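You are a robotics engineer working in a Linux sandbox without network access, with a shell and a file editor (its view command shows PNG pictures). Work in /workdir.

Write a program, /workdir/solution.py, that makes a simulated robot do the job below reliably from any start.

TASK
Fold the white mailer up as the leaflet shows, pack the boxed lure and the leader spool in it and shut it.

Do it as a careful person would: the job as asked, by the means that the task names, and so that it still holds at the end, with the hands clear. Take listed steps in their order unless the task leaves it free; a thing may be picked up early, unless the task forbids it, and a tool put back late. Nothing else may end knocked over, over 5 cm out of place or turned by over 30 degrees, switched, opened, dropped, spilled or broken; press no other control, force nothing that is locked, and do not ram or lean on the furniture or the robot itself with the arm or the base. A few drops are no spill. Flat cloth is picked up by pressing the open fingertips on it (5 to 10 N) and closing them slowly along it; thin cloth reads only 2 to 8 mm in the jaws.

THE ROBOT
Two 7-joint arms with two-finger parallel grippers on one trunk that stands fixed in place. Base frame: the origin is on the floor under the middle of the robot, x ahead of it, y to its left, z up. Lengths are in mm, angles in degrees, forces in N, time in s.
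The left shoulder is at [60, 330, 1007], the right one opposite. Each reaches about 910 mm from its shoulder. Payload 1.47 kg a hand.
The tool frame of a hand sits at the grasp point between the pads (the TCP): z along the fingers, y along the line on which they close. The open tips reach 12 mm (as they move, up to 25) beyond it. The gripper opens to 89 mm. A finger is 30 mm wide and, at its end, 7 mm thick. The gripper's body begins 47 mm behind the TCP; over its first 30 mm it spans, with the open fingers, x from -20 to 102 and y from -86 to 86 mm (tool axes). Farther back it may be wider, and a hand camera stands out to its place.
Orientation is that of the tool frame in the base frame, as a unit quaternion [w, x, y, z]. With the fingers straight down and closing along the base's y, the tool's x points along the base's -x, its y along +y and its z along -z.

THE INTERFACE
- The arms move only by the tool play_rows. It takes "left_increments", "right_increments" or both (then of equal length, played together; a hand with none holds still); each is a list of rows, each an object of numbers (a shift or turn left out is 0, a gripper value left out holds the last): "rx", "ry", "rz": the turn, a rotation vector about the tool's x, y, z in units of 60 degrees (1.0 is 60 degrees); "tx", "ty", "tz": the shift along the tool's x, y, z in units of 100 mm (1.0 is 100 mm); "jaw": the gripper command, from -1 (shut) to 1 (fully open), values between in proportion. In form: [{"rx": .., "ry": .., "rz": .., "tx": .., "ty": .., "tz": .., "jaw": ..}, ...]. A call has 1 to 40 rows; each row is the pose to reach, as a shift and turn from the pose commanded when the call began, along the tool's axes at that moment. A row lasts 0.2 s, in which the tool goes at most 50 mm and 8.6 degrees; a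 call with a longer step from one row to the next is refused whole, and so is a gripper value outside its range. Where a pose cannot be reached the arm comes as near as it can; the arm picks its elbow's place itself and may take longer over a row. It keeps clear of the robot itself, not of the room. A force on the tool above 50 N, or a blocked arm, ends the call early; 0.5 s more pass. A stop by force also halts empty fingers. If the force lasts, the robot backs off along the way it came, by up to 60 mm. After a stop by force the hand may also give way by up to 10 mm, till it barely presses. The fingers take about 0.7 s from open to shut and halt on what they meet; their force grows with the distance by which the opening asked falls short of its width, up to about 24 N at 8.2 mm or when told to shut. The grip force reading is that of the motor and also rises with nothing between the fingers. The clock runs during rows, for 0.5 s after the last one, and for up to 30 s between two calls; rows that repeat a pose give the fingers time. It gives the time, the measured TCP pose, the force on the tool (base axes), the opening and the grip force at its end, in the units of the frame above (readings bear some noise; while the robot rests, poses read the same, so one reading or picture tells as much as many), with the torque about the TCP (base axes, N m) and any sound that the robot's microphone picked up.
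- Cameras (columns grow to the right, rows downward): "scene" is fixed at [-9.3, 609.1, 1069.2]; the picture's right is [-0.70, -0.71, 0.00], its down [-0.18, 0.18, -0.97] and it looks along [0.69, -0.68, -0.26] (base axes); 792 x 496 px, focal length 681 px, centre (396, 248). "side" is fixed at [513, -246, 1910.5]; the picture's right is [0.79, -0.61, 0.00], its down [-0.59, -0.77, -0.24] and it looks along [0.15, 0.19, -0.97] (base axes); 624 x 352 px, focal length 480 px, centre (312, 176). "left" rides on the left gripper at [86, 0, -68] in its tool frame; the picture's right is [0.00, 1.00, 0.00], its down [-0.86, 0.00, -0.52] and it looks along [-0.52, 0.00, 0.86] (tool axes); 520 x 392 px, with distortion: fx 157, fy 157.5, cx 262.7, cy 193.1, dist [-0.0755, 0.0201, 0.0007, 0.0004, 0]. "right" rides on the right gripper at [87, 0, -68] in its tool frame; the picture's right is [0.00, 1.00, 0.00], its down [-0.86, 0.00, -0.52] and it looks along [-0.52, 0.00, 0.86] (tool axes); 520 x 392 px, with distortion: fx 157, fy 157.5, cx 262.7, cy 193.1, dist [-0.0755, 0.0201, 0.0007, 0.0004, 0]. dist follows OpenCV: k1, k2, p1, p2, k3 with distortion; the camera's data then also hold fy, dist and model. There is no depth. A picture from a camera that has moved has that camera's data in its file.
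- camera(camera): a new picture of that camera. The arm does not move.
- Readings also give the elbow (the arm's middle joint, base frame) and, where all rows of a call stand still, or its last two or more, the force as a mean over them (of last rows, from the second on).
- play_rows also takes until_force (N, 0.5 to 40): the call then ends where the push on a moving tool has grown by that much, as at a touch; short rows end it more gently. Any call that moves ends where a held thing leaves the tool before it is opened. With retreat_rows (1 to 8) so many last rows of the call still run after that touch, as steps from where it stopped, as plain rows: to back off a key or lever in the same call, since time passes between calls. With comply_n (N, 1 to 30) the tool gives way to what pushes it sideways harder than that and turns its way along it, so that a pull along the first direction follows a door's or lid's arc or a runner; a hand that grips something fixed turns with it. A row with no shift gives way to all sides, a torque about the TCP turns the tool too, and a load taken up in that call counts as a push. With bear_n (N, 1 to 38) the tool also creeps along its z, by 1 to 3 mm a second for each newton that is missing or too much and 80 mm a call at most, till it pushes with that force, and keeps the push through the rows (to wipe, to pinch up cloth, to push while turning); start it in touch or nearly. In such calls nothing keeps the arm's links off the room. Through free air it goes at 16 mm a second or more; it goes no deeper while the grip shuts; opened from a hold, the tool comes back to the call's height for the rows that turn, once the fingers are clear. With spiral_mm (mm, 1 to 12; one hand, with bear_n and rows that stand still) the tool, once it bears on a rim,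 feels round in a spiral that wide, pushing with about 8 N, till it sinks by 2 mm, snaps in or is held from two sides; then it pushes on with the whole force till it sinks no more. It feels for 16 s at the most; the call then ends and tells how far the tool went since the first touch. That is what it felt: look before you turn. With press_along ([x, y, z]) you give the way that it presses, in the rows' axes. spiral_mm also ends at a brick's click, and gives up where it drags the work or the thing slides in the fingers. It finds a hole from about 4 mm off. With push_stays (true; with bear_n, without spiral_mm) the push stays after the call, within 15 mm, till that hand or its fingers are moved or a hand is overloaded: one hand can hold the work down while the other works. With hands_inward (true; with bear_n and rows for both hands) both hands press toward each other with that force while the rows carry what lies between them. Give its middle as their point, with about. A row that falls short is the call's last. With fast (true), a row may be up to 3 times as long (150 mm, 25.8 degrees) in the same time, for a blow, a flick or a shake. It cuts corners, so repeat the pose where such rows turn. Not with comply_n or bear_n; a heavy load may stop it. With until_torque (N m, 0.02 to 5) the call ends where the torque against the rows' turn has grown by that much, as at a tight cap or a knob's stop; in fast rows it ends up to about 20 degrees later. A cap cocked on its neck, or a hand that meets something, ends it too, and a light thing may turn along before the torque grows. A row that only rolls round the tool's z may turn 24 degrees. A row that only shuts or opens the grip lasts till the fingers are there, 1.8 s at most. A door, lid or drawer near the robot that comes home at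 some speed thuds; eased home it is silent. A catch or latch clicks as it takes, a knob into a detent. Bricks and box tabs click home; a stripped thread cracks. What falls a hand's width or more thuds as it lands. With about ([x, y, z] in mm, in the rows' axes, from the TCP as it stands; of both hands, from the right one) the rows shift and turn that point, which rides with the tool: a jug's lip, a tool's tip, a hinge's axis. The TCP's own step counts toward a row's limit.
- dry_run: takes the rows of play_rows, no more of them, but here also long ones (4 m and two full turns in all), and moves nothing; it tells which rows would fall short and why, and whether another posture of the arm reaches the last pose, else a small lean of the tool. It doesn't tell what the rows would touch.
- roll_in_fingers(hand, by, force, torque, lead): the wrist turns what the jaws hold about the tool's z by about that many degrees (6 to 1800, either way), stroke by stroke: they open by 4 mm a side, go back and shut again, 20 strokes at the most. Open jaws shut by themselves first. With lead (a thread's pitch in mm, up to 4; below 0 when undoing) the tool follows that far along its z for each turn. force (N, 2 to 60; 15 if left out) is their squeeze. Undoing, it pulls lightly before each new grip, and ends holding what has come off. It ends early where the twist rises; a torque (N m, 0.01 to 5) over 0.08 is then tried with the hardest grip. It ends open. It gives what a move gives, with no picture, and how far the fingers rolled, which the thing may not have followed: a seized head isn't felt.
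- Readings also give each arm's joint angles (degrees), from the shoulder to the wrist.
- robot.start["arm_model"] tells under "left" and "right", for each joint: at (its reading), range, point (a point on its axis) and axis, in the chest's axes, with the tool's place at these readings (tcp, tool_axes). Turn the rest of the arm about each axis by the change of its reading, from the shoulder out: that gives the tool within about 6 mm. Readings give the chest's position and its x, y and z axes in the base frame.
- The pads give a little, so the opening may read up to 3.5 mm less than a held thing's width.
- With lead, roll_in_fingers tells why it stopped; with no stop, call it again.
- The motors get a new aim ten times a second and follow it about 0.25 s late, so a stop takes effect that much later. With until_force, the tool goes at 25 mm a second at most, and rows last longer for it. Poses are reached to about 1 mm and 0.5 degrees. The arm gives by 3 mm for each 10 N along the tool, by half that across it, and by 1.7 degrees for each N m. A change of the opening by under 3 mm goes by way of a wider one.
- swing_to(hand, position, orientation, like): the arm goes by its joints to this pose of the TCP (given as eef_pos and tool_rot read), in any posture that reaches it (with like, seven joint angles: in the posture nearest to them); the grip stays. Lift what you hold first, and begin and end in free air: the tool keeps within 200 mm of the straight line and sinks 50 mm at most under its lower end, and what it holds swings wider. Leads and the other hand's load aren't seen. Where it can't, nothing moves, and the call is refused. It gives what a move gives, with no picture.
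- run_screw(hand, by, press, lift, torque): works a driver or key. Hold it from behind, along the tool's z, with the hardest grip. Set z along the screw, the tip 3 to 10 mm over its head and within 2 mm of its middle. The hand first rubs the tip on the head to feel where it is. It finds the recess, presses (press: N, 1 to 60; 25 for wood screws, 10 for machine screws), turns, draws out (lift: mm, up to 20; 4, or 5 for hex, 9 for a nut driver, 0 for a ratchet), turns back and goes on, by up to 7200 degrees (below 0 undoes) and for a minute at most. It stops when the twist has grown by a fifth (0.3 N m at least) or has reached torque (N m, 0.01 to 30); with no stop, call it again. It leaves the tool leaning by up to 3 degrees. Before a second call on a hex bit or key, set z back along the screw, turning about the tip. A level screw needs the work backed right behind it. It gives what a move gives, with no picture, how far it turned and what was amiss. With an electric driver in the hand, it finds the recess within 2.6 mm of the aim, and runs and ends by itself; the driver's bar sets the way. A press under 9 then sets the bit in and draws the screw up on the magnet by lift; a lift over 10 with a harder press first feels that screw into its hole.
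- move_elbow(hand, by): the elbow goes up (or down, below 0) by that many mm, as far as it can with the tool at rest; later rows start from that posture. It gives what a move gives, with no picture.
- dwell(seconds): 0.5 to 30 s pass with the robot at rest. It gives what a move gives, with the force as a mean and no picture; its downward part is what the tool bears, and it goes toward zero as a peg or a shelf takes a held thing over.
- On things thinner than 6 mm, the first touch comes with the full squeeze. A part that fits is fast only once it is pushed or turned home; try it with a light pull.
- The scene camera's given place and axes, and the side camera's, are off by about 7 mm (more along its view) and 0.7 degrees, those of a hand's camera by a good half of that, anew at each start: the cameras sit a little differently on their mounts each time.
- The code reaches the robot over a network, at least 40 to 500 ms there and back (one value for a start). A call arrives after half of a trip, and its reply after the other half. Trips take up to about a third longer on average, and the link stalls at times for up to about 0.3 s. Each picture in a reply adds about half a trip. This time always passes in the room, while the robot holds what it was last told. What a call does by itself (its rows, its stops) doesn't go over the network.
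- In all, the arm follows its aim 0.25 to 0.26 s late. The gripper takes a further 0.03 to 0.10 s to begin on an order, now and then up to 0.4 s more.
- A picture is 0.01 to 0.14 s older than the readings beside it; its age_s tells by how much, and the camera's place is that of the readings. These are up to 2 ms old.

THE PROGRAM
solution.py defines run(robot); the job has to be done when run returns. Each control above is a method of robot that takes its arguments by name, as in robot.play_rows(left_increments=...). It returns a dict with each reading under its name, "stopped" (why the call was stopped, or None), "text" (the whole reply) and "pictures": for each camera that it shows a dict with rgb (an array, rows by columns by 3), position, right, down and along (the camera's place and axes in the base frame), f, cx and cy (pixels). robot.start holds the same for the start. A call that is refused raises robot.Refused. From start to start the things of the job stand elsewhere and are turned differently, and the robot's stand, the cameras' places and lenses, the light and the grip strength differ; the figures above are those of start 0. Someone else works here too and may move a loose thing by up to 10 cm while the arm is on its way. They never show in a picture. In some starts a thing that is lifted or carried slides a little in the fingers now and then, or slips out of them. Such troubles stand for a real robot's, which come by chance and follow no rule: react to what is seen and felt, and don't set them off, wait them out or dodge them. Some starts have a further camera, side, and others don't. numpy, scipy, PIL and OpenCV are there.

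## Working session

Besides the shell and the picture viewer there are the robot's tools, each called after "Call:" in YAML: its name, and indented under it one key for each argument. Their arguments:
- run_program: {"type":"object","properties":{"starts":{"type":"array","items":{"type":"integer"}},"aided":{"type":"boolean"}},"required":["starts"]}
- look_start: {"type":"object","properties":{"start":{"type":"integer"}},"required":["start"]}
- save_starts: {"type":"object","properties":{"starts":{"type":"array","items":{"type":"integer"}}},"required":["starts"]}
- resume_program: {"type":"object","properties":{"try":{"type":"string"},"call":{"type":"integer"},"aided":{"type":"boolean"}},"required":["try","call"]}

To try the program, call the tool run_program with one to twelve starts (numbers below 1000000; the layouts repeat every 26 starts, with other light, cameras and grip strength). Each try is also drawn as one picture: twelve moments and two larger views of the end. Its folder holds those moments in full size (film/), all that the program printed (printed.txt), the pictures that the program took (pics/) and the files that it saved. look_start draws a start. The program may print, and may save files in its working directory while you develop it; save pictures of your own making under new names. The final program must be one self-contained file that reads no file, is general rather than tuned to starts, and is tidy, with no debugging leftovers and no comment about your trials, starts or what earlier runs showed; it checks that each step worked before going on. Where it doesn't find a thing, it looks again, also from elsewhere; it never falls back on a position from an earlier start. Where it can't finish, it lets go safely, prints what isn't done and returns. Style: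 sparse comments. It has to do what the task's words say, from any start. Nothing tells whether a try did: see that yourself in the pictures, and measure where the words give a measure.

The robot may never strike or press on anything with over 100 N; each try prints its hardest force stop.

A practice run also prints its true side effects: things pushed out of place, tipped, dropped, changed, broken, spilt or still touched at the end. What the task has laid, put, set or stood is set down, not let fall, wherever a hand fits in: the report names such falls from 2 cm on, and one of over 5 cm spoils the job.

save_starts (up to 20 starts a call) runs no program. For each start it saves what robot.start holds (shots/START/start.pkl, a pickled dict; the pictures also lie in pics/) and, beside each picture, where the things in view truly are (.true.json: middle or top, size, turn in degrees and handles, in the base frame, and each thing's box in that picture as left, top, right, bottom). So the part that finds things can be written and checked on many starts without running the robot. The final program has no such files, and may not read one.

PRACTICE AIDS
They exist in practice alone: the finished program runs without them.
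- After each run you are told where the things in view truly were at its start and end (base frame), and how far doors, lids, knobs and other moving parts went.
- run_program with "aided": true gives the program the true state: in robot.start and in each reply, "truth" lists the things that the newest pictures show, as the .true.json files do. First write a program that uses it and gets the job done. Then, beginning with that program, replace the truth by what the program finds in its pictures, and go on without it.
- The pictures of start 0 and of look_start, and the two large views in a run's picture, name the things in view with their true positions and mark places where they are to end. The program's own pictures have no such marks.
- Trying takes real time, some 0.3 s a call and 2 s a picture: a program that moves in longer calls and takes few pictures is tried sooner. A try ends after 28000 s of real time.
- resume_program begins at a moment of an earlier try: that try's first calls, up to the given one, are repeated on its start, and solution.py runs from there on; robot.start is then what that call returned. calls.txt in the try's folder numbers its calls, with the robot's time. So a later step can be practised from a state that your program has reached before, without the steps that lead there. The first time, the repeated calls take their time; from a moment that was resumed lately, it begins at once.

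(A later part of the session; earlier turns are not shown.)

```bash
cd /workdir/dev; cat fold.py
```

```text
# ---------------------------------------------------------------- folding, packing and shutting

SPRUNG, LOCKED = (52, 56, 38), (89.6, 81, 98)  # a side's outer, top and inner creases
TUCKED = 119


def on_wall(a, r, hinge):
    """Distance from the middle and height of a point on the outer face of a wall that is raised by a."""
    return hinge + r * cos(a) + CARD / 2 * sin(a), CARD / 2 + r * sin(a) - CARD / 2 * cos(a)


def on_roll(a, r, lean, az, w):
    """The pose with a fingertip r along an upright side's inner wall, when that is bent over by a."""
    y, z = on_wall(90 + a, r, np.interp(a, [70, 120], [91, 88]))
    return pose(np.interp(az, [-180, -90], [-8, -2]), y + 4 * (a < 85) * -cos(az), z + 63, (0, lean), az, w, pad=1, edge=-sin(az))


def on_lid(back, lid, r, d=0):
    """The point r along the lid and d on its inner side, and the lid's axes (along, left, inner side)."""
    R = turn_y(-back - lid)
    return np.array([WALL_X + HEIGHT * cos(back), 0, CARD / 2 + HEIGHT * sin(back)]) + R @ [r, 0, d], R


class Job(Layout):
    """A crease springs back by about half, so each is bent well past the angle that it is to keep."""

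    def fold_front(self, h, _):
        def at(a, r=49):
            x, z = on_wall(a, r, WALL_X)
            return pose(-x, 45, z, (-30, 10), -180, edge=-1)
        self.reach(h, at(-22, 90))
        self.go(h, [at(a) for a in span(-25, 45, 7)], speed=8, rest=2)
        self.go(h, [at(a) for a in span(45, 150, 10)], speed=10, rest=3)
        self.go(h, [at(a) for a in span(146, 66, 12)] + [shifted(at(66), x=-25), shifted(at(66), x=-25, z=100)], speed=25)

    def break_back(self, h, attempt):
        """A pad lifts the flat lid's edge by friction, so that a fingertip fits under it afterwards."""
        def at(a, into, twist=0):
            x, y = np.array([WALL_X + 162 * cos(a), 102]) - into * np.array([cos(18), sin(18)])
            return pose(x, y, 162 * sin(a) - .5, turn_z(18)[:2, :2] @ [5, twist], 108, 70, pad=-1)
        into = (6, 8, 5, 10)[attempt]
        self.reach(h, shifted(at(0, -6), z=12), 110)
        self.go(h, [at(0, -6), at(0, -6), at(0, into)], speed=3, rest=2)
        self.go(h, [at(4.5, into), at(4.5, into, 28)], speed=5, turn=5, rest=2)
        self.go(h, [at(a, into, 28) for a in span(5, 64, 3.5)], speed=11, rest=2)
        off = at(30, -15, 28)
        self.go(h, [at(a, 2, 28) for a in span(64, 30, 6)] + [off, shifted(off, y=90, z=30)], speed=25)

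    def flip_back(self, h, _):
        def at(a, out=0):
            r, drop, y = (np.interp(a, [70, 95, 115, 135, 146], v) for v in
                          ([167, 150, 135, 90, 50], [18, 0, 0, 0, 0], [97, 97, 70, 30, 10]))
            return pose(WALL_X + r * cos(a) + out, y, r * sin(a) - drop + 2, (0, 20), 0, edge=-1)
        first = np.clip(self.state['back'] - 3, 14, 17)
        self.go(h, [shifted(at(first, 15), y=90, z=50), shifted(at(first, 15), y=60), at(first, 15)], rest=1)
        self.go(h, [at(a) for a in span(first, 150, 5.5)], speed=25, rest=2)
        self.go(h, [at(166)], speed=4, rest=12)
        self.go(h, [at(175)], speed=2, rest=28)
        self.go(h, [at(a) for a in span(166, 88, 6)] + [at(88, 20), shifted(at(88, 20), y=120)], speed=30)

    def fold_ear(self, h, end):
        """end is 1 for the back wall's ear and -1 for the front wall's."""
        def at(a, gap=0):
            lean = (np.interp(a, [10, 100, 135], [0, -24, -28]), np.interp(a, [60, 135], [40, 32])) if end > 0 else (0, 15)
            r = np.interp(a, [30, 110], [43, 37])
            normal = np.array([end * cos(a), sin(a), 0])
            clear = np.abs(normal @ axes(pose(0, 0, 0, lean, 90))[:, :2]) @ [15, 6.5] + CARD / 2 + gap
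            x, y, _ = [end * (WALL_X + 2 - r * sin(a)), EAR_Y + r * cos(a), 0] + clear * normal
            return pose(x, y, 20, lean, 90)
        first = -40 if end > 0 else -5
        start, off = shifted(at(first), x=22 * end, y=-6 * (end > 0)), shifted(at(60, 20), y=30)
        self.reach(h, shifted(start, y=60 if end > 0 else 0))
        self.go(h, [start] + [at(a) for a in span(first, 145, 14)], speed=12, rest=2)
        self.go(h, [at(a) for a in span(145, 60, 15)] + [at(60, 20), off, shifted(off, z=130)], speed=30)

    def fold_ears(self, h, _):
        for end in (1, -1):
            self.fold_ear(h, end)
        return True

    def break_side(self, h, _):
        """A pad lifts the flat edge by friction till the top crease gives; then the jaws raise the whole side."""
        def walk(a, into, twist=0):
            r = EDGE_Y - SIDE_Y - into
            return pose(-15, SIDE_Y + r * cos(a), r * sin(a) - .5, (twist, 10), 0, 46, pad=1)

        def under(y, z):
            return pose(-15, y, z, (8, 14), 0, 46, pad=1)

        def lift(a, w=0):
            lean = np.interp(a, [45, 74], [10, -3])
            return pose(-15, SIDE_Y + HEIGHT * cos(a) + 3 + .6 * lean, HEIGHT * sin(a) + 35, (8, lean), 0, w, pad=1)
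        self.reach(h, shifted(walk(0, -9), z=12))
        self.go(h, [walk(0, -9), walk(0, -9), walk(0, 5)], speed=3, rest=2)
        self.go(h, [walk(5, 6.5), walk(5, 6.5, 25), walk(12, 7.5, 25), walk(20, 8, 22), walk(28, 9.5, 17)], speed=6, turn=5, rest=2)
        self.go(h, [walk(32, 16, 15), walk(36, 27, 12)], speed=7, rest=2)
        self.go(h, [under(205, 62), under(235, 45), under(230, 10)], speed=14, rest=1)
        self.go(h, [under(214, 10), under(204, 26), under(186, 36)], speed=7, rest=2)
        self.go(h, [lift(4, 22), lift(4)], speed=8, rest=3)
        self.go(h, [lift(a) for a in span(4, 74, 6)], speed=7, rest=2)
        self.go(h, [lift(a) for a in span(74, 36, 8)] + [shifted(lift(36, 30), y=10)] * 2, speed=10)
        self.go(h, [shifted(lift(36, 46), y=28, z=45), shifted(lift(36, 46), y=60, z=60)])

    def start_roll(self, h):
        """A fingertip raises the side and rolls its inner wall over the ears, till the jaws straddle both walls."""
        def lift(a):
            return pose(-2, *on_wall(a, 55, SIDE_Y), (0, np.interp(a, [42, 75], [45, 35])), -90, 50, pad=1, edge=1)
        self.reach(h, shifted(lift(26), y=75, z=8), 110)
        self.go(h, [shifted(lift(26), y=40)] + [lift(a) for a in span(26, 90, 8)], speed=10, rest=2)
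        for steps in ([(0, 5, 35, -90, 50), (18, 15, 35, -90, 50), (32, 22, 32, -90, 50), (45, 27, 28, -90, 50)],
                      [(58, 32, 20, -90, 52), (70, 36, 10, -100, 54)], [(82, 41, 8, -180, 58)], [(92, 43, 6, -180, 58)],
                      [(110, 45, 3, -180, 51), (135, 48, 0, -180, 42), (155, 54, 0, -180, 31)]):
            self.go(h, [on_roll(*step) for step in steps], speed=6, rest=2)

    def resume_roll(self, h):
        """A side that has sprung back half rolled curls up again under a fingertip on its inner wall."""
        def at(f):
            angles = np.add(SPRUNG, np.multiply(f, (38, 39, 20)))
            R, t = folded(dict(zip(('left outer', 'left top', 'left inner'), angles)))['left inner']
            lean, az, w = (np.interp(f, [0, .45, 1], v) for v in ([6, 6, 0], [-168, -180, -180], [60, 60, 31]))
            return pose(*R @ [-8, INNER_Y + 48, 0] + t, (0, lean), az, w, pad=1)
        self.reach(h, at(-.4))
        self.go(h, [at(f) for f in span(-.4, 1, .05)], speed=6, rest=2)

    def lock_side(self, h):
        """Squeeze the walls together and push both tabs into their slots. Tells whether they clicked."""
        def clamp(z, w):
            return pose(-8, SIDE_Y + CARD / 2 - max(w, 9) / 2, z, az=-180, w=w)
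        self.arms.sounds = ''
        for _ in range(3):
            # The tabs drag on the floor, so the jaws rise as they close.
            for z, w in ((7, 30), (8, 26), (9.5, 22), (11, 18), (12, 14), (13, 9), (14, 0)):
                self.go(h, [clamp(z, w)], speed=2, rest=2)
            closed = self.arms.width(h) < 13
            if closed:
                break
            self.go(h, [clamp(14, 36)], rest=2)
        for z in (7, 1, -5) if closed else ():
            self.go(h, [clamp(z, 4)], speed=2, rest=3)
        free = shifted(clamp(8, 0), y=-3, w=30) if closed else clamp(14, 50)
        self.go(h, [clamp(8, 4)] * closed + [free, free, shifted(free, z=78 - free[2])], speed=12, rest=1)
        if closed and self.arms.sounds.count('click') < 2:
            self.go(h, [clamp(z, 0) for z in (78, 78, 78, 68, 62, 57)], speed=3, rest=3)
        self.rise(h)
        return self.arms.sounds.count('click') >= 2

    def raise_walls(self):
        angle = self.state
        self.work(LEFT, self.on_floor, self.fold_front, {'front': 74}, lambda _: angle['front'] > 50)
        self.work(LEFT, self.on_floor, self.break_back, {'back': 22, 'lid': 0}, lambda _: angle['back'] > 14)
        self.work(LEFT, self.on_flap, self.flip_back, {'back': 97, 'lid': 0, 'front': 60, 'left back ear': -40, 'right back ear': -40},
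                  lambda _: angle['back'] > 65)
        self.draw_box(LEFT, SIDES_X)

    def make_side(self, h):
        angle = self.state
        back, front, outer, top, inner = (f'{NAME[h]} {k}' for k in ('back ear', 'front ear', 'outer', 'top', 'inner'))
        shape = {outer: 33, top: 27, inner: 4}

        def roll(h, _):
            (self.resume_roll if shape[inner] > 30 else self.start_roll)(h)
            shape.update(zip(shape, SPRUNG))
            clicked = self.lock_side(h)
            shape.update(zip(shape, LOCKED if clicked else SPRUNG))
            return clicked
        self.work(h, self.on_front, self.fold_ears, {back: 77, front: 77, 'back': 88},
                  lambda swept: swept and min(angle[back], angle[front]) > 40)
        self.work(h, self.on_front, self.break_side, shape, lambda _: angle[outer] > 15)
        self.work(h, self.on_front, roll, shape, lambda clicked: clicked or angle[outer] > 84 and angle[top] + angle[inner] > 165)
        for crease, value in zip((back, front, *shape), (90, 90, *LOCKED)):
            angle[crease] = value
            del self.slack[crease]

    def pick(self, item):
        """Look from above, look again just before the fingers go down, and grip. Tells the hand."""
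        for _ in range(6):
            h = self.park(item)

            def over(z, w=item.width + 30):
                place = self.places[item.name]
                az = 30 + wrap(h * place.heading - 30, 180) if item is LURE else -140
                return pose(*place.origin + [0, 0, z], az=h * az, w=w)
            self.turn_to(h, over(0))
            self.arms.go(h, [over(117), over(67)], speed=35)
            if self.still_there(h, item, 6) and not self.arms.touch(h, [over(40), over(7)], 8):
                self.arms.go(h, [over(7, item.width), over(7, 0)], rest=4)
                if self.carrying(h, item):
                    self.arms.go(h, [over(19, 0)], speed=8)
                    return h
                self.arms.go(h, [over(7)], rest=2)
            self.rise(h, 117)
        raise Failed(f'the {item.name} cannot be gripped')

    def carrying(self, h, item):
        return abs(self.arms.width(h) - item.width) < 5

    def seen_inside(self, h, item):
        for hand in (h, -h):
            place = self.sight.find_item(self.look(hand), item, packed=True)
            if place and np.all(np.abs(self.box.local(place.origin)[:2]) < [WALL_X, SIDE_Y]):
                return place

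    def put_in(self, item, x, z, az):
        """Carry the item low beside the box and lower it in by feel. Tells the hand and where the item then lies."""
        way = [pose(x, 200, 19, az=np.clip(az, -140, 90)), pose(x, 165, 90, az=az), pose(x, 0, 90, az=az)]
        for _ in range(4):
            h = self.pick(item)
            self.look(-h)
            self.go(h, way, speed=20)
            if self.carrying(h, item):
                self.arms.touch(h, [self.box.pose(pose(x, 0, z, az=az), h)], 8)
            landed = self.carrying(h, item) and self.at(h)[2] < 40
            if self.carrying(h, item) and not landed:
                self.go(h, way[::-1] + [shifted(way[0], y=40, z=-11)], speed=15)
            p = shifted(self.at(h), w=item.width + 9)
            self.go(h, [p], rest=3)
            self.go(h, [shifted(p, z=25), shifted(p, x=-25, z=100)], speed=12)
            seen = self.seen_inside(h, item)
            if seen or landed:
                return h, seen
            self.find(item)
        raise Failed(f'the {item.name} cannot be put in')

    def push_back(self, h):
        """A fingertip slides the lure to the back wall, where the hand itself has no room."""
        self.holds[-h] = self.on_side
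        self.on_side(-h, -20, 30, 12)
        self.reach(h, pose(-40, 0, 50, (12, 0), 90))
        self.go(h, [pose(-47, 0, 26, (12, 0), 90), pose(-46, 0, 14, (12, 0), 90)], speed=5, rest=2)
        self.go(h, [pose(-28, 0, 12, (3, 0), 90), pose(-10, 0, 12, (-5, 0), 90), pose(4, 0, 13, (-10, 0), 90)], speed=6, rest=2)
        self.go(h, [pose(-5, 0, 16, (-8, 0), 90), pose(-10, 0, 110, (-8, 0), 90), pose(-30, 90, 200, (0, 10), 90)])
        self.let_go(-h)

    def pack_lure(self):
        for h in NAME:
            self.let_go(h)
            self.stand_by(h)
        h, seen = self.put_in(LURE, -13, 19, 90)
        for _ in range(2):
            if not seen or -20 < self.box.local(seen.origin)[0] < 24:
                self.push_back(h)
                seen = self.seen_inside(h, LURE)

    def pack_spool(self):
        self.put_in(SPOOL, -22, 11, -180)

    def break_tuck(self, h, _):
        """Tells whether the flap was still in the jaws when it was bent farthest."""
        def grip(a, w=0):
            crease, R = on_lid(86, -min(a / 8, 8), TUCK_X - LID_X)
            R = R @ turn_y(-a)
            return oriented(crease + R @ [17, 35, 0], R @ turn_y(90) @ axes(pose(0, 0, 0, (0, 42), 90)), 90, w)
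        self.reach(h, shifted(grip(0, 50), y=110, z=12), 200)
        self.go(h, [grip(0, 50), grip(0)], speed=15, rest=3)
        self.go(h, [grip(a) for a in span(0, 104, 5)], turn=6, rest=2)
        bent, off = self.pinching(h), backed(grip(58, 40), 70)
        self.go(h, [grip(a) for a in span(104, 58, 6)] + [grip(58, 40)] * 2 + [off, shifted(off, y=80)], speed=20)
        return bent

    def fold_wing(self, h, _):
        """The lid gives way, so the finger's way is wider than the wing's arc. Tells whether the jaws shut on both."""
        def at(x, y, w=60):
            return pose(x, y, 122, (0, 45), 90, w, pad=1, edge=-1)
        self.reach(h, shifted(at(100, 118), y=45, z=20), 190)
        self.go(h, [at(100, 118), at(80, 118), at(42, 118), at(26, 108), at(20, 95), at(24, 82), at(30, 66, 55),
                    at(42, 52, 40), at(54, 45, 24), at(62, 44, 8)], speed=7, rest=2)
        self.go(h, [at(66, 44, 0)], rest=25)
        flat = self.arms.width(h) > 4.5
        self.go(h, [at(40, 52, 50), at(28, 70, 65), at(22, 95, 70), at(15, 115, 70), shifted(at(15, 155, 70), z=40)], speed=20)
        return flat

    def shut(self, h, _):
        def on_tuck(lid, tuck, r, gap=0):
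            crease, R = on_lid(90, lid, TUCK_X - LID_X)
            place = crease + R @ turn_y(-tuck) @ [r, 0, -CARD / 2 - gap]
            return pose(*(place + [np.interp(lid + tuck, [75, 100], [6, 0]), 0, 0]), (-8, 0), 90, 60, pad=1)

        def across(lid, deeper):
            """One fingertip holds the tuck flap bent, the other lies on the lid."""
            p = on_tuck(lid, np.interp(lid, [4, 25, 66, 78], [112, TUCKED, TUCKED, 104]), np.interp(lid, [35, 60, 78], [38, 31, 20]))
            hinge, R = on_lid(90, lid, 0, -CARD / 2)
            return shifted(p, x=deeper, w=(hinge - p[:3]) @ R[:, 2] / (np.array([cos(8), 0, sin(8)]) @ R[:, 2]))

        def on_top(lid, r):
            return pose(*on_lid(90, lid, r, -CARD / 2)[0], (0, 0), 90, 89, pad=-1)
        lid = np.clip(self.state['lid'] - 6, 0, 44)
        self.reach(h, shifted(on_tuck(lid - 4, 42, 44, 14), y=110), 230)
        self.go(h, [on_tuck(lid - 4, 42, 44, 14)])
        self.go(h, [on_tuck(lid + np.interp(a, [48, 70, 112], [-3, 0, 4]), a, np.interp(a, [48, 70, 112], [44, 43, 38]))
                    for a in span(48, 112, 3.6)], speed=6, rest=2)
        for deeper in (0, 4, 8):
            self.go(h, [across(a, deeper) for a in span(lid + 4, 69, 3)], speed=6, rest=2)
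            if self.arms.force(h)[2] < 9:
                break
            lid = 40
            self.go(h, [across(a, deeper) for a in span(69, 44, 3)], speed=6)
        self.go(h, [across(a, deeper) for a in span(69, 78, 3)], speed=6, rest=2)
        p = across(78, deeper)
        self.go(h, [shifted(p, x=-3, z=4, w=p[6] + 3), on_top(76, 60)], speed=7, rest=2)
        self.go(h, [on_top(a, a - 16) for a in span(76, 93, 3)], speed=4, rest=2)
        self.arms.press(h, 12)
        self.let_go(-h)
        self.rise(h)

    def close(self):
        angle = self.state
        self.draw_box(LEFT, LID_WORK_X)
        self.work(RIGHT, self.on_front, self.fold_wing, {'right wing': 102}, bool)
        self.work(LEFT, self.on_front, self.break_tuck, {'tuck': 52}, bool)
        self.work(LEFT, self.on_front, self.fold_wing, {'left wing': 102}, bool)
        self.work(RIGHT, self.on_side, self.shut, {'lid': 90, 'tuck': 88}, lambda _: angle['lid'] > 80 and angle['tuck'] > 72)
        self.stand_by(LEFT)

    def give_up(self):
        """Set down what a hand still carries, then clear both hands."""
        for h in NAME:
            if self.arms.aim[h][6] == 0 and self.arms.width(h) > 30:
                with suppress(Failed):
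                    self.arms.touch(h, [shifted(self.arms.aim[h], z=7 - self.at(h)[2])], 5)
                    self.arms.go(h, [shifted(self.arms.aim[h], w=self.arms.width(h) + 10)], rest=3)
        with suppress(Failed):
            self.back_off()


def run(robot):
    job = Job(robot)
    steps = [('lay out the work', job.lay_out),
             ('raise the front and back walls', job.raise_walls),
             ('fold the right side', lambda: job.make_side(RIGHT)),
             ('fold the left side', lambda: job.make_side(LEFT)),
             ('pack the boxed lure', job.pack_lure),
             ('pack the leader spool', job.pack_spool),
             ('shut the lid', job.close)]
    for k, (_, step) in enumerate(steps):
        try:
            step()
        except Failed as problem:
            job.give_up()
            print(f'Stopped: {problem}. Not done: ' + ', '.join(name for name, _ in steps[k:]) + '.')
            return
    print('The mailer is folded, packed and shut.')
```

```bash
cd /workdir; ls runs/063_start263 | head -40; cut -c1-200 runs/063_start263/log.txt | tail -60; cat runs/063_start263/printed.txt | tail -5
```

```text
calls.txt
film
film.png
log.txt
pics
printed.txt
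solution.py
view_004.pkl
view_005.pkl
view_007.pkl
view_008.pkl
view_014.pkl
view_021.pkl
view_023.pkl
view_024.pkl
view_030.pkl
view_031.pkl
view_037.pkl
view_038.pkl
view_044.pkl
view_045.pkl
view_051.pkl
view_052.pkl
view_058.pkl
view_059.pkl
view_065.pkl
view_066.pkl
view_068.pkl
view_069.pkl
view_071.pkl
view_072.pkl
view_074.pkl
view_075.pkl
view_084.pkl
view_094.pkl
view_101.pkl
view_110.pkl
view_117.pkl
view_120.pkl
view_126.pkl
[49] slide:10<square_up l[ 0.1  0.4 -0.4]w0 r[-0.9  0.1 -0.1]w0
[52] FIND_BLANK [583.4  45.  -65.1] err [-3.2  4.2 -0. ]
[53] slide:7<square_up l[-0.1 -0.4  0.7]w0 r[-0.4 -0.3 -0.7]w0
[54] slide:8<square_up l[-0.9  0.8  5.6]w0 r[-1.9 -2.3  4.8]w0
[55] slide:9<square_up l[3.9 2.1 8.7]w0 r[-2.1  0.3  5.1]w0 M[561, 18, 742, -19, 0]
[56] slide:10<square_up l[-0.1 -0.6  0.6]w0 r[ 0.2  0.6 -0.5]w0
[59] FIND_BLANK [557.   21.3 -18.9] err [-3.1  3.7  0.3]
[60] slide:7<square_up l[ 0.8 -0.4  0.9]w0 r[ 0.   0.5 -0.2]w0
[61] slide:8<square_up l[-2.2  0.1  7. ]w0 r[-1.1  0.3  3.6]w0
[62] slide:9<square_up l[3.3 0.3 7.1]w0 r[-0.4  0.6  5.7]w0 M[510, 15, 741, -1, 0]
[63] slide:10<square_up l[ 0.2 -0.3  0.1]w0 r[0.5 0.6 1.1]w0
[66] FIND_BLANK [506.9  19.   -0.4] err [-3.1  3.7  0.1]
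[75] CALIBRATE err [-0.3  0.1 -0.1] [ 0.1 -0.  -0.3  1.8  0.7 -1.6 -0.1 -0.3 -0.2 -5.7 -3.4  1.2]
[78] _go:1<reach l[1.4 0.2 0.7]w89
[79] _go:1<reach r[-0.2  0.5 -0.2]w50
[80] _go:1<bear r[-5.  -1.2 13. ]w50
[81] press:6<bear r[-6.5 -1.7 17.8]w51
[82] press:6<bear r[-3.9 -1.5 18.5]w51
[83] press:6<bear r[-2.8 -1.8 19.6]w52
[84] LOOK l True 0.96 121 0.4s err [-0.1  0.4 -0.1] [511.2  16.1  -0.5]
[87] _go:1<reach l[-0.8  0.2  1.2]w0 r[-1.5 -2.3 19.3]w52
[88] _go:1<fold_front l[-3.   1.6 -3.1]w0 r[-1.9 -1.3 20.4]w52 B=3 F=38 M[513, 17, 744, -1, 3]
[89] _go:1<fold_front l[-8.1  4.4 10. ]w0 r[ 0.2 -0.6 17.7]w51 B=0 rfe=-18 F=143 lfe=-18 M[514, 17, 741, -2, 0]
[90] _go:1<fold_front l[-0.2  0.4 -0.8]w0 r[ 0.1 -2.  18.3]w52 rfe=-5 F=75 lfe=-5
[93] _go:1<reach l[ 0.4  0.4 -0.8]w89 r[-0.9 -1.  18.9]w51
[94] LOOK l True 0.96 116 0.4s err [ 0.5 -0.1  0. ] [514.5  17.   -1.6] F=73/75
[95] _go:1<reach l[-0.1  0.7 -0.4]w70 r[-0.3 -1.2 17.5]w51
[96] _go:1<break_back l[6.6 2.1 0.2]w71 r[-1.7 -1.8 18.7]w52
[97] _go:1<break_back l[ 4.   1.2 -0.2]w71 r[-1.8 -2.2 18.9]w52 L=3 B=4 M[512, 16, 741, -1, 0]
[98] _go:1<break_back l[1.9 1.4 0.5]w71 r[-1.5 -1.8 18.6]w52 L=12 B=57 lw=7
[99] _go:1<break_back l[ 0.6  0.3 -0.3]w70 r[-1.3 -0.9 18.7]w52 L=0 B=22 lw=1
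[100] _go:1<reach l[ 0.1 -0.1  0. ]w89 r[-1.5 -1.4 17.4]w52
[101] LOOK l True 0.96 111 0.5s err [ 0.   0.1 -0.1] [512.   16.5  -0.6] B=22/22 L=1/0
[102] _go:1<rise r[1.  0.2 0.5]w55 M[510, 16, 742, -1, 0]
[105] _go:1<reach r[ 0.   0.7 -0.6]w70
[106] _go:1<bear r[-7.6 -2.1 22.2]w74
[107] press:6<bear r[-5.3 -1.1 24.2]w74
[108] press:6<bear r[-5.1 -0.7 24.1]w74
[109] press:6<bear r[-3.9  0.1 22.8]w74
[110] LOOK l True 0.96 131 0.5s err [ 0.3  0.3 -0.1] [510.8  16.5  -0.9]
[111] _go:1<flip_back l[0.2 0.6 0.9]w0 r[-3.8 -0.5 22. ]w74
[112] _go:1<flip_back l[ 3.1  2.4 12.2]w0 r[-4.1  0.1 22.4]w74 rbe=-7 B=140 lbe=-7
[113] _go:1<flip_back l[ 2.8  2.1 21.6]w0 r[-3.8 -0.1 22.1]w74 rbe=-29 B=149 lbe=-29
[114] _go:1<flip_back l[ 0.7  2.  20.9]w0 r[-4.   0.1 22. ]w74 rbe=-74 L=-4 B=161 lbe=-74 F=61
[115] _go:1<flip_back l[ 0.8  0.7 -0.1]w0 r[-3.6 -1.  21.9]w74 rbe=-39 L=0 B=97 lbe=-39
[116] _go:1<reach l[ 0.  -0.6 -0.6]w89 r[-3.9 -0.2 22.4]w74
[117] LOOK l True 0.96 87 0.6s err [ 0.3  0.  -0.2] [509.2  16.5  -0.4] B=99/97 L=0/0 F=58/61 lbe=-39/-39 rbe=-40/-39
[118] _go:1<rise r[ 0.2  0.  -1.1]w75
[119] _go:1<reach r[-0.4 -0.4 -0.7]w88
[120] LOOK r True 0.94 84 0.7s err [-0.6 -0.3  0.1] [508.6  14.8   0.1]
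[121] _go:1<reach l[ 0.4 -0.5 -0.4]w45
[122] _go:1<reach l[ 0.3  0.1 -0.8]w66
[123] _go:1<on_front l[ 0.6 -0.2  2.9]w3 B=93 F=98 M[509, 18, 746, 0, 9]
[124] press:6<on_front l[0.7 0.2 3.3]w3 F=103 M[508, 18, 748, 1, 14]
[125] press:6<on_front l[-0.1  0.5  3. ]w3 F=109 M[506, 17, 751, 0, 20]
[126] LOOK r False 0.74 36 1.1s err [21.2 -2.9  0.6] [508.6  14.8   0.1] F=90/109
[127] _go:1<reach l[-0.5  0.5  2. ]w3 r[-0.8 -0.4  0. ]w88
[128] LOOK r False 0.69 27 1.1s err [18.6 -2.7  0.6] [508.6  14.8   0.1] F=90/110
[131] _go:1<let_go l[0.8 0.3 0.8]w45 F=75 M[509, 17, 741, 0, 0]
PRINT Stopped: the mailer cannot be made out. Not done: raise the front and back walls, fold the right side, fold the left side, pack the boxed lure, pack the leader spool, shut the lid.
Stopped: the mailer cannot be made out. Not done: raise the front and back walls, fold the right side, fold the left side, pack the boxed lure, pack the leader spool, shut the lid.
```

```bash
cd /workdir/dev; cat see.py; cat bench.py
```

```text
# ---------------------------------------------------------------- seeing

MAP_CORNER, MAP_SIZE, CELL = np.array([300, -800]), (200, 400), 4
CAMERA = np.array([86.5, 0, -67.6])
USUAL_TABLE = 740.
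PLACE = ('x', 'y', 'heading')
MOUNT = {'pitch': .6, 'yaw': .6, 'roll': .6, 'across': 4, 'down': 4, 'along': 7}


def block(x, y, z):
    return np.array([(a, b, c) for a in x for b in y for c in z], float)


def hand_shape(w):
    """Convex pieces of a gripper in its tool frame."""
    tip = tip_offset(w, 0, 0)[2]
    pieces = [block((-40, 40), (-62, 62), (-51, -260)), block((0, 104), (-25, 25), (-60, -110))]
    for s in (1, -1):
        knuckle = block((-16, 16), s * (w / 2 + np.array([-1, 15])), (tip - 42,))
        pieces.append(np.vstack([block((-15, 15), s * (w / 2 + np.array([-1, 7])), (tip,)), knuckle]))
        pieces.append(np.vstack([knuckle, block((-18, 18), (s * (8 + .15 * w), s * (55 + .36 * w)), (-50,))]))
    return pieces


def outline_samples(step=5):
    """Points along the panels' outlines, but for those in shaded nooks: panel, place, and the way out of the panel."""
    rows = []
    for k, (*_, outline) in enumerate(PANELS.values()):
        corners = np.array(outline, float)
        sense = np.sign(cv2.contourArea(corners.astype(np.float32), True))
        for a, b in zip(corners, np.roll(corners, -1, 0)):
            length = np.linalg.norm(b - a)
            out = sense * np.array([b[1] - a[1], a[0] - b[0]]) / length
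            rows += [(k, *(a + (b - a) * t / length), CARD / 2, *out, 0) for t in np.arange(4, length - 3, step)]
    rows = np.array(rows)
    x, y = rows[:, 1], abs(rows[:, 2])
    rows = rows[(x < -WALL_X - .1) | (x > 150) | (x < LID_X) & (y > SIDE_Y + .1)]
    return rows[:, 0].astype(int), rows[:, 1:4], rows[:, 4:]


OWNER, SPOTS, OUTWARD = outline_samples()
CORNERS = [np.array([(x, y, CARD / 2) for x, y in outline]) for *_, outline in PANELS.values()]


def frame_of(state):
    return Frame(*(state[k] for k in ('x', 'y', 'z', 'heading')))


def placed(state):
    """Each panel's turn and shift in the base frame."""
    box = frame_of(state)
    turns, shifts = map(np.array, zip(*folded(state).values()))
    return box.R @ turns, box.point(shifts)


def grid(z, corner=MAP_CORNER, size=MAP_SIZE, cell=CELL):
    rows, columns = np.indices(size)
    return np.dstack([corner[0] + cell * rows, corner[1] + cell * columns, np.full(size, z)])


def cells(points):
    """Column and row of these points on the map of the table."""
    return (np.asarray(points)[..., :2] - MAP_CORNER)[..., ::-1] / CELL


def room_in(mask):
    return CELL * cv2.distanceTransform(np.uint8(mask), cv2.DIST_L2, 5)


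def stencil(outlines, heading, cell, rim):
    """Weights that give the mean within the outlines less the mean on a rim around them."""
    half = int((max(np.linalg.norm(c, axis=1).max() for c in outlines) + rim) / cell) + 1
    shape = np.zeros((2 * half + 1,) * 2, np.uint8)
    for corners in outlines:
        cv2.fillPoly(shape, [np.int32(((corners @ turn_z(heading).T)[:, 1::-1] / cell + half) * 16)], 1, shift=4)
    around = (cv2.distanceTransform(1 - shape, cv2.DIST_L2, 5) <= rim / cell) & (shape == 0)
    return np.float32(shape / shape.sum() - around / around.sum())


def best_match(points, marks, headings, rim):
    """Score, x, y and heading of the place where each mark's outlines best fit its image."""
    found, cell = [], points[1, 0, 0] - points[0, 0, 0]
    for heading in headings:
        scores = np.prod([cv2.filter2D(image, -1, stencil(outlines, heading, cell, rim), borderType=cv2.BORDER_CONSTANT).clip(0)
                          for image, outlines in marks], 0)
        best = np.unravel_index(scores.argmax(), scores.shape)
        found.append((scores[best], *points[best][:2], heading))
    return tuple(map(float, max(found)))


def sample(image, uv, outside=0):
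    uv = np.asarray(uv, np.float32)
    return cv2.remap(image, uv[..., 0], uv[..., 1], cv2.INTER_LINEAR, borderValue=outside)


class View:
    """A hand camera's picture. The wood's ratio of red to blue hardly changes with the light on it."""

    def __init__(self, h, reply, state):
        pic = reply['pictures'][NAME[h]]
        self.name, self.focal, self.centre = NAME[h], np.array([pic['f'], pic['fy']]), np.array([pic['cx'], pic['cy']])
        tools = {name: (np.array(reply[name + '_eef_pos']), quaternion_axes(reply[name + '_tool_rot'])) for name in NAME.values()}
        at, R = tools[self.name]
        self.given = np.array([pic['right'], pic['down'], pic['along']]), at + R @ CAMERA
        K = np.array([[pic['f'], 0, pic['cx']], [0, pic['fy'], pic['cy']], [0, 0, 1]])
        self.rgb = cv2.undistort(np.ascontiguousarray(pic['rgb']), K, np.array(pic['dist'])).astype(np.float32)
        self.shape = self.rgb.shape[:2]
        self.aim(state)
        hidden = np.zeros(self.shape, np.uint8)
        for name, (at, R) in tools.items():
            for k, piece in enumerate(hand_shape(reply[name + '_gripper_width'])):
                if (name, k) != (self.name, 1):
                    self.fill(hidden, piece @ R.T + at)
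        self.clear = (cv2.dilate(hidden, np.ones((3, 3))) == 0).astype(np.float32)
        red, green, blue = np.log(cv2.GaussianBlur(self.rgb, (0, 0), .7) + 4).transpose(2, 0, 1)
        self.warm = np.where(red > np.log(250), np.maximum(red - blue, 1.6 * (green - blue)), red - blue)
        self.redness = red - green - .62 * (green - blue)
        self.bright = green
        table = (self.clear > 0) & (self.warm > .5) & (green > np.log(55)) & (abs(self.redness) < .25)
        spots = self.on_plane(state['z'])
        table &= (spots[..., 0] > 460) & (np.linalg.norm((spots - self.at)[..., :2], axis=2) < 480)
        if table.sum() < 1500:
            raise Failed('the table is not in the picture')
        self.wood = [float(np.median(channel[table])) for channel in (self.warm, self.redness, green)]

    def pale(self, limit):
        """From -1 for wood to 1 for what is less warm than wood by more than the limit."""
        return np.float32(np.clip((self.wood[0] - self.warm - limit) / .06, -1, 1))

    def tint(self, item):
        """From 0 to 1 for the colour of the spool's red rim or of the green fish on the lure's box."""
        red = self.redness - self.wood[1]
        fish = np.minimum(-red, self.warm - self.wood[0] - self.redness + self.wood[1] + .2)
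        return np.float32(np.clip((fish if item is LURE else red + .05) / .25 - .6, 0, 1))

    def aim(self, state):
        """Apply what is known of how the camera sits on its mount."""
        fix = np.array([state[self.name, k] for k in MOUNT])
        R, at = self.given
        self.R, self.at = cv2.Rodrigues(np.radians(fix[:3]))[0] @ R, at + fix[3:] @ R

    def project(self, points):
        p = (points - self.at) @ self.R.T
        return np.clip(self.centre + self.focal * p[..., :2] / np.maximum(p[..., 2:], 2), -8000, 8000)

    def on_plane(self, z):
        """Where each pixel's ray meets this height."""
        rays = np.dstack([(np.indices(self.shape)[::-1].transpose(1, 2, 0) - self.centre) / self.focal,
                          np.ones(self.shape)]) @ self.R
        return self.at + rays * ((z - self.at[2]) / np.minimum(rays[..., 2:], -1e-3))

    def fill(self, mask, points):
        """Draw the part of a convex thing that lies before the camera."""
        depth = (points - self.at) @ self.R[2] - 5
        cuts = [a + (b - a) * da / (da - db) for a, da in zip(points, depth) if da > 0
                for b, db in zip(points, depth) if db <= 0]
        seen = np.array([*points[depth > 0], *cuts])
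        if len(seen) > 2:
            cv2.fillConvexPoly(mask, cv2.convexHull(np.int32(self.project(seen) * 16)), 1, shift=4)
        return mask

    def paint(self, turns, shifts, zoom=1):
        mask = np.zeros(np.multiply(self.shape, zoom), np.uint8)
        for R, t, corners in zip(turns, shifts, CORNERS):
            cv2.fillPoly(mask, [np.int32(self.project(corners @ R.T + t) * 16 * zoom)], 1, shift=4)
        return mask

    def edges(self, state, reach):
        """Measure the mailer's outline against the wood: samples, their points on the card, places, normals."""
        turns, shifts = placed(state)
        normals = turns[:, :, 2]
        heights = np.sum(normals * (self.at - shifts), 1) - CARD / 2
        sides = np.sign(heights)
        R, t, facing = turns[OWNER], shifts[OWNER], sides[OWNER]
        spots = SPOTS + np.outer(facing, [0, 0, CARD / 2])
        uv, along, outer = (self.project(np.einsum('nij,nj->ni', R, spots + d) + t)
                            for d in (0, np.cross(OUTWARD, [0, 0, 1]), OUTWARD))
        normal = (along - uv) @ [[0, 1], [-1, 0]]
        spacing = np.linalg.norm(normal, axis=1)
        normal *= (np.sign(np.sum(normal * (outer - uv), 1)) / (spacing + 1e-9))[:, None]
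        offsets = np.arange(-reach - 3, reach + 3.1, .5)
        line = uv[:, None] + offsets[:, None] * normal[:, None]
        covered = sample(self.paint(turns, shifts + normals * sides[:, None] * CARD / 2, 4), 4 * line) > 0
        usable = ~covered[:, (offsets > .2) & (offsets < 5)].any(1) & covered[:, abs(offsets + 2) < .6].all(1)
        names = np.array(list(PANELS))[OWNER]
        ridge = (names == self.name + ' outer') & (abs(SPOTS[:, 1]) == TOP_Y) & (facing < 0) & (state[self.name + ' top'] > 60)
        usable = (usable | ridge) & (sample(self.clear, line)[:, abs(offsets) < 4].min(1) > .9) & (spacing > .1) & (abs(heights[OWNER]) > 45)
        rising = np.where(ridge[:, None], .5 * sample(self.bright, line),
                          np.clip(sample(self.warm, line) - self.wood[0], -.4, .05))
        steps = np.stack([rising[:, k + 2:k + 6].mean(1) - rising[:, k - 5:k - 1].mean(1) - .006 * abs(offsets[k])
                          for k in range(6, len(offsets) - 6)], 1)
        first = uv + offsets[6 + steps.argmax(1), None] * normal
        near = np.arange(-3, 3.1, .5)
        rgb = sample(self.rgb, first[:, None] + near[:, None] * normal[:, None]) + 4
        ratio = rgb[:, -2:, 0].sum(1) / rgb[:, -2:, 2].sum(1)
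        card = np.where(ridge[:, None], -rgb[..., 1], ratio[:, None] * rgb[..., 2] - rgb[..., 0])
        slope = (card[:, :-2] - card[:, 2:])[:, 1:-1]
        peak = np.maximum(slope - .5 * slope.max(1, keepdims=True), 1e-6)
        found = usable & (steps.max(1) > .1) & (slope.max(1) > 2) & (ridge | (abs(np.log(ratio) - self.wood[0]) < .25))
        places = first + (peak @ near[2:-2] / peak.sum(1))[:, None] * normal
        return np.flatnonzero(found), spots[found], places[found], normal[found]


class Sight:
    """What is known of the mailer, the table and the cameras."""

    def __init__(self):
        keys = [*PANELS, 'x', 'y', 'heading', *((name, k) for name in NAME.values() for k in MOUNT)]
        self.state = {**dict.fromkeys(keys, 0.), 'z': USUAL_TABLE}
        self.bare = self.edge = None

    def mosaic(self, views, images, points):
        """The pictures laid on a plane; nearer views count for more."""
        total, weight = 0, 1e-9
        for view, image in zip(views, images):
            uv, ray = view.project(points), points - view.at
            w = sample(view.clear, uv) * (ray @ view.R[2] > 20) * (300 / np.linalg.norm(ray, axis=2)) ** 4
            total, weight = total + w * sample(np.float32(image), uv), weight + w
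        return np.float32(total / weight)

    def find_blank(self, views):
        """Match the flat blank's shape, with wood around it, in every heading."""
        points = grid(self.state['z'])
        card = self.mosaic(views, [np.minimum(v.pale(.25), v.bright > v.wood[2] - .2) for v in views], points)
        score, *place = best_match(points, [(card / 2, CORNERS)], range(-180, 180, 4), 20)
        if score > .6:
            self.state.update(zip(PLACE, place))
            self.refine(views, {'x': 20, 'y': 20, 'heading': 6}, dict(self.state))
        return score > .6

    def find_item(self, view, item, packed=False):
        """Match the item's coloured mark and its body, coarsely and then finely. On card only the mark shows, in glare only the body."""
        view.aim(self.state)
        tint = view.tint(item)
        mark, body = (tint, item.mark), (np.maximum(view.pale(.3), tint if item is LURE else 0), item.body)
        z = self.state['z'] + item.height + CARD * packed
        for cues, enough in [([mark], .15)] if packed else [([mark, body], .15), ([body], .76)]:
            points = grid(z, (self.state['x'] - 100, self.state['y'] - 100), (100, 100), 2) if packed else grid(z)
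            headings = range(0, 360, 10)
            for _ in range(2):
                marks = [(self.mosaic([view], [image], points), [outline]) for image, outline in cues]
                score, x, y, heading = best_match(points, marks, headings if item is LURE else [0], 12)
                points, headings = grid(z, (x - 90, y - 90), (181, 181), 1), heading + np.arange(-10, 11)
            if score > enough:
                return Frame(x, y, self.state['z'], heading)

    def footprint(self):
        mask = np.zeros(MAP_SIZE, np.uint8)
        for R, t, corners in zip(*placed(self.state), CORNERS):
            cv2.fillPoly(mask, [np.int32(cells(corners @ R.T + t))], 1)
        return mask

    def map_table(self, views):
        """Note where the table is bare, so that pale things elsewhere are not taken for card."""
        images = [np.where(v.bright > v.wood[2] - .9, v.pale(.22), 1).astype(np.float32) for v in views]
        wood = cv2.morphologyEx(np.uint8(self.mosaic(views, images, grid(self.state['z'])) < -.5), cv2.MORPH_OPEN, np.ones((5, 5)))
        top = cv2.fillConvexPoly(np.zeros_like(wood), cv2.convexHull(cv2.findNonZero(wood)), 1)
        bare = cv2.morphologyEx(wood | cv2.dilate(self.footprint(), np.ones((9, 9))), cv2.MORPH_CLOSE, np.ones((17, 17)))
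        self.bare = np.float32(cv2.erode(bare & top, np.ones((5, 5))))
        self.edge = MAP_CORNER[0] + CELL * np.percentile(wood.argmax(0)[wood.any(0)], 30)

    def evidence(self, view):
        """1 where the picture shows card before the table, -1 where it shows lit wood, else 0."""
        lit = np.clip((view.bright - view.wood[2] + .6) / .2, 0, 1)
        return view.clear * np.maximum(view.pale(.13), -lit) * sample(self.bare, np.clip(cells(view.on_plane(self.state['z'])), -9, 999))

    def search(self, views, doubts):
        """Try each uncertain value over its range and keep the one that best covers card and no wood."""
        state, expected = self.state, dict(self.state)
        maps = [self.evidence(view) for view in views]

        def score(k, value):
            panels = placed({**state, k: value})
            masks = [view.paint(*panels) for view in views]
            return (sum(cv2.mean(m, mask)[0] * cv2.countNonZero(mask) for m, mask in zip(maps, masks))
                    - 12 * np.log1p(((value - expected[k]) / doubts[k]) ** 2))
        for width in (3, 1.5, .6):
            for k, doubt in doubts.items():
                values = state[k] + doubt * width * np.linspace(-1, 1, 13)
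                if k in PANELS:
                    values = np.clip(values, -60 if 'ear' in k else -6, 135)
                state[k] = max(values, key=lambda value: score(k, value))

    def refine(self, views, doubts, expected):
        """Fit the outline by robust least squares. Tells how many edge points agree."""
        doubts = {**doubts, **{(k, 'bleed'): .3 for k in range(len(views))}}
        state = {**dict.fromkeys(doubts, 0.), **self.state}
        keys, spread = list(doubts), np.array(list(doubts.values()), float)
        prior = np.array([expected.get(k, 0) for k in keys])

        def misfit(state):
            turns, shifts = placed(state)
            out = []
            for k, (view, (i, spots, uv, normal)) in enumerate(zip(views, edges)):
                view.aim(state)
                points = np.einsum('nij,nj->ni', turns[OWNER[i]], spots) + shifts[OWNER[i]]
                out.append(np.sum((view.project(points) - uv) * normal, 1) + state[k, 'bleed'])
            return np.concatenate(out)
        for reach, tolerance in ((6, 3), (4, 1.5), (3, .8), (2, .6)):
            for view in views:
                view.aim(state)
            edges = [view.edges(state, reach) for view in views]
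            for _ in range(2):
                r = misfit(state)
                J = np.array([(misfit({**state, k: state[k] + .01 * s}) - r) * 100 for k, s in zip(keys, spread)])
                weighted = J / (1 + (r / tolerance) ** 2) ** 2 / (1.5 * tolerance) ** 2
                values = np.array([state[k] for k in keys])
                inverse = np.linalg.inv(weighted @ J.T + np.eye(len(keys)))
                state.update(zip(keys, values - spread * (inverse @ (weighted @ r + (values - prior) / spread))))
        self.state.update({k: state[k] for k in self.state})
        self.dbg = edges, misfit(state), dict(zip(keys, spread * np.sqrt(np.diag(inverse))))  # DBG
        return int(np.sum(abs(misfit(state)) < 1))

    def track(self, view, doubts):
        """Fit the mailer near where it was, and failing that farther off. Tells whether it fits."""
        expected, seen = dict(self.state), self.evidence(view)
        for wide in (1, 8):
            wider = {k: doubt * (wide if k in PLACE else 1) for k, doubt in doubts.items()}
            self.search([view], wider)
            matched = self.refine([view], wider, expected)
            shape = view.paint(*placed(self.state)) > 0
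            card = (seen > .5) & (cv2.dilate(np.uint8(shape), np.ones((31, 31))) > 0)
            overlap = np.sum(card & shape) / (1 + np.sum(card | shape & (seen < -.5)))
            self.overlap = overlap, matched  # DBG
            if matched > 30 and overlap > .75:
                return True
            self.state.update(expected)
        return False


# ---------------------------------------------------------------- looking and holding; ways are written for the left hand

SURVEY = (pose(500, 230, 260, az=90, w=89), pose(520, 380, 250, az=-90, w=89), pose(520, 280, 250, az=-150, w=89))
LOOKS = (pose(0, 185, 245, (0, 12), 90, 89), pose(-60, 215, 265, (0, 12), 90, 89))
PAST_LID = pose(-90, 170, 190, (0, 20), 90, 45)


class Bench:
    def __init__(self, robot):
        self.arms, self.sight = Arms(robot), Sight()
        self.state = self.sight.state
        self.slack, self.holds = {}, dict.fromkeys(NAME)

    @property
    def box(self):
        return frame_of(self.state)

    @property
    def table(self):
        return Frame(0, 0, self.state['z'], 0)

    def move(self, ways, **options):
        self.arms.move({h: [self.box.pose(p, h) for p in way] for h, way in ways.items()}, **options)

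    def go(self, h, way, **options):
        self.move({h: way}, **options)

    def at(self, h):
        p = self.arms.aim[h].copy()
        p[:3], p[3:5], p[5] = self.box.local(p[:3]), p[3:5] @ self.box.R[:2, :2], p[5] - self.box.heading
        return mirrored(p, h)

    def aside(self, h, az=None, w=None):
        """Wait beside the work, where there is room to turn the hand."""
        p = mirrored(self.arms.aim[h], h)
        q = pose(450, 255, 215, az=np.clip(p[5], -150, 120), w=p[6] if w is None else w)
        self.arms.go(h, [self.table.pose(q, h)], speed=45)
        q[5] = np.clip(q[5] if az is None else az, -150, 120)
        self.arms.swing(h, self.table.pose(q, h))

    def reach(self, h, p, over=150, rest=0):
        if abs(self.at(h)[5] - p[5]) > 100:
            self.aside(h, p[5], p[6])
        self.go(h, [shifted(p, z=max(over - p[2], 0)), p], speed=35, rest=rest)

    def rise(self, h, to=150):
        p = self.at(h)
        if p[6] > 0:
            p[6] = min(p[6] + 5, 89)
        self.go(h, [shifted(p, z=10), shifted(p, z=max(to - p[2], 10))])

    def view(self, h):
        return View(h, {**self.arms.reply, **self.arms.robot.camera(camera=NAME[h])}, self.state)

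    def views_from(self, p):
        self.arms.move({h: [self.table.pose(p, h)] for h in NAME}, speed=45)
        return [self.view(h) for h in NAME]

    def stand_by(self, h, p=LOOKS[0]):
        if np.abs(self.at(h) - p)[:7].max() > 20:
            self.reach(h, p)

    def look(self, h, worked=()):
        """See the mailer from above one side. The creases just worked come with the angles that they should have."""
        self.state.update(worked)
        doubts = {**dict.fromkeys(worked, 25), 'x': 4, 'y': 4, 'heading': 2}
        doubts.update({k: doubt for k, doubt in self.slack.items() if k not in worked})
        self.slack.update(dict.fromkeys(worked, 6))
        for p in LOOKS:
            self.stand_by(h, p)
            view = self.view(h)
            if self.sight.track(view, doubts):
                return view
        raise Failed('the mailer cannot be made out')

    def bear(self, h, p, force):
        self.reach(h, shifted(p, z=12))
        self.go(h, [shifted(p, z=-.3 * force)], speed=5, rest=2)
        self.arms.press(h, force, 3)

    def on_floor(self, h):
        self.bear(h, pose(20, 45, CARD, (5, 0), -180, 50), 22)

    def on_flap(self, h):
        self.bear(h, pose(0, 168, CARD, (0, 20), 90, 70), 25)

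    def on_side(self, h, x=-3, w=70, force=22):
        """Bear on the top of a side wall, clear of the lid's way."""
        p = pose(x, 87, HEIGHT + CARD + 3.5, (0, 25), 90, w, edge=-1)
        self.reach(h, shifted(p, y=10, z=25))
        self.go(h, [shifted(p, z=8)], speed=10, rest=1)
        self.go(h, [shifted(p, z=-4)], speed=4, rest=2)
        self.arms.press(h, force, 3)

    def on_front(self, h):
        """Pinch the front wall upright and bear on it."""
        loose = self.state['front'] < 82
        p = pose(-WALL_X - 1, 37, 36, (0, 28), 90, 66 if loose else 38)
        self.reach(h, PAST_LID)
        self.reach(h, shifted(p, x=-14 if loose else -8, z=-5))
        self.go(h, [shifted(p, x=-6, w=36), shifted(p, w=12)] + [shifted(p, z=z, w=0) for z in (0, 0, 0, -2, -4)], speed=5, rest=2)
        self.arms.press(h, 12)
        self.state['front'], self.slack['front'] = 90, 1.5

    def pinching(self, h):
        return 1.5 < self.arms.width(h) < 6

    def holding(self, h):
        down = self.arms.force(h)[2]
        return self.pinching(h) and down > 2.5 if self.holds[h] == self.on_front else down > 7

    def let_go(self, h):
        hold, self.holds[h] = self.holds[h], None
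        if hold == self.on_front:
            p = shifted(self.at(h), z=3, w=30)
            self.go(h, [shifted(p, w=0), p, p, shifted(p, x=-5, z=35), shifted(p, x=-25, z=150 - p[2]), PAST_LID])
        elif hold:
            self.rise(h)

    def keep(self, h, hold):
        """Have this hand hold the mailer that way, and see with the other where the mailer then is."""
        for _ in range(4):
            if self.holds[h] == hold and self.holding(h):
                return
            self.let_go(h)
            if self.holds[-h]:
                self.let_go(-h)
                self.look(-h)
            self.stand_by(-h)
            self.holds[h] = hold
            hold(h)
            self.look(-h)
        raise Failed('the mailer cannot be held')

    def draw_box(self, h, x):
        """The hand that pinches the front wall slides the box to where the next folds are in easy reach."""
        self.keep(h, self.on_front)
        p = self.at(h)
        self.go(h, [shifted(p, z=2)], speed=4)
        self.state.update(x=max(x, self.sight.edge + 72), y=MIDDLE, heading=0)
        self.go(h, [shifted(p, z=2), p], speed=15, rest=2)
        self.arms.press(h, 12)
        self.look(-h)

    def back_off(self):
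        """Free both hands from wherever a move has ended."""
        for h in sorted(NAME, key=lambda h: self.holds[h] is not None):
            p = self.at(h)
            p[6] = min(p[6] + 25, 89)
            out = backed(p, 30)
            for way in [] if self.holds[h] or p[2] > 200 else [[p, p], [out], [shifted(out, y=60, z=max(160 - out[2], 0))]]:
                with suppress(Failed):
                    self.go(h, way, speed=15)
            with suppress(Failed):
                self.let_go(h)
            self.aside(h)

    def work(self, h, hold, fold, worked, done):
        """One hand holds and the other folds, again and again till the fold is felt and seen to be done."""
        for attempt in range(4):
            try:
                self.keep(-h, hold)
                felt = fold(h, attempt)
            except Failed as problem:
                print('backing off:', problem)
                self.back_off()
                felt = False
            self.look(h, worked)
            if done(felt):
                return
        raise Failed(f'the {next(iter(worked))} will not stay folded')
```

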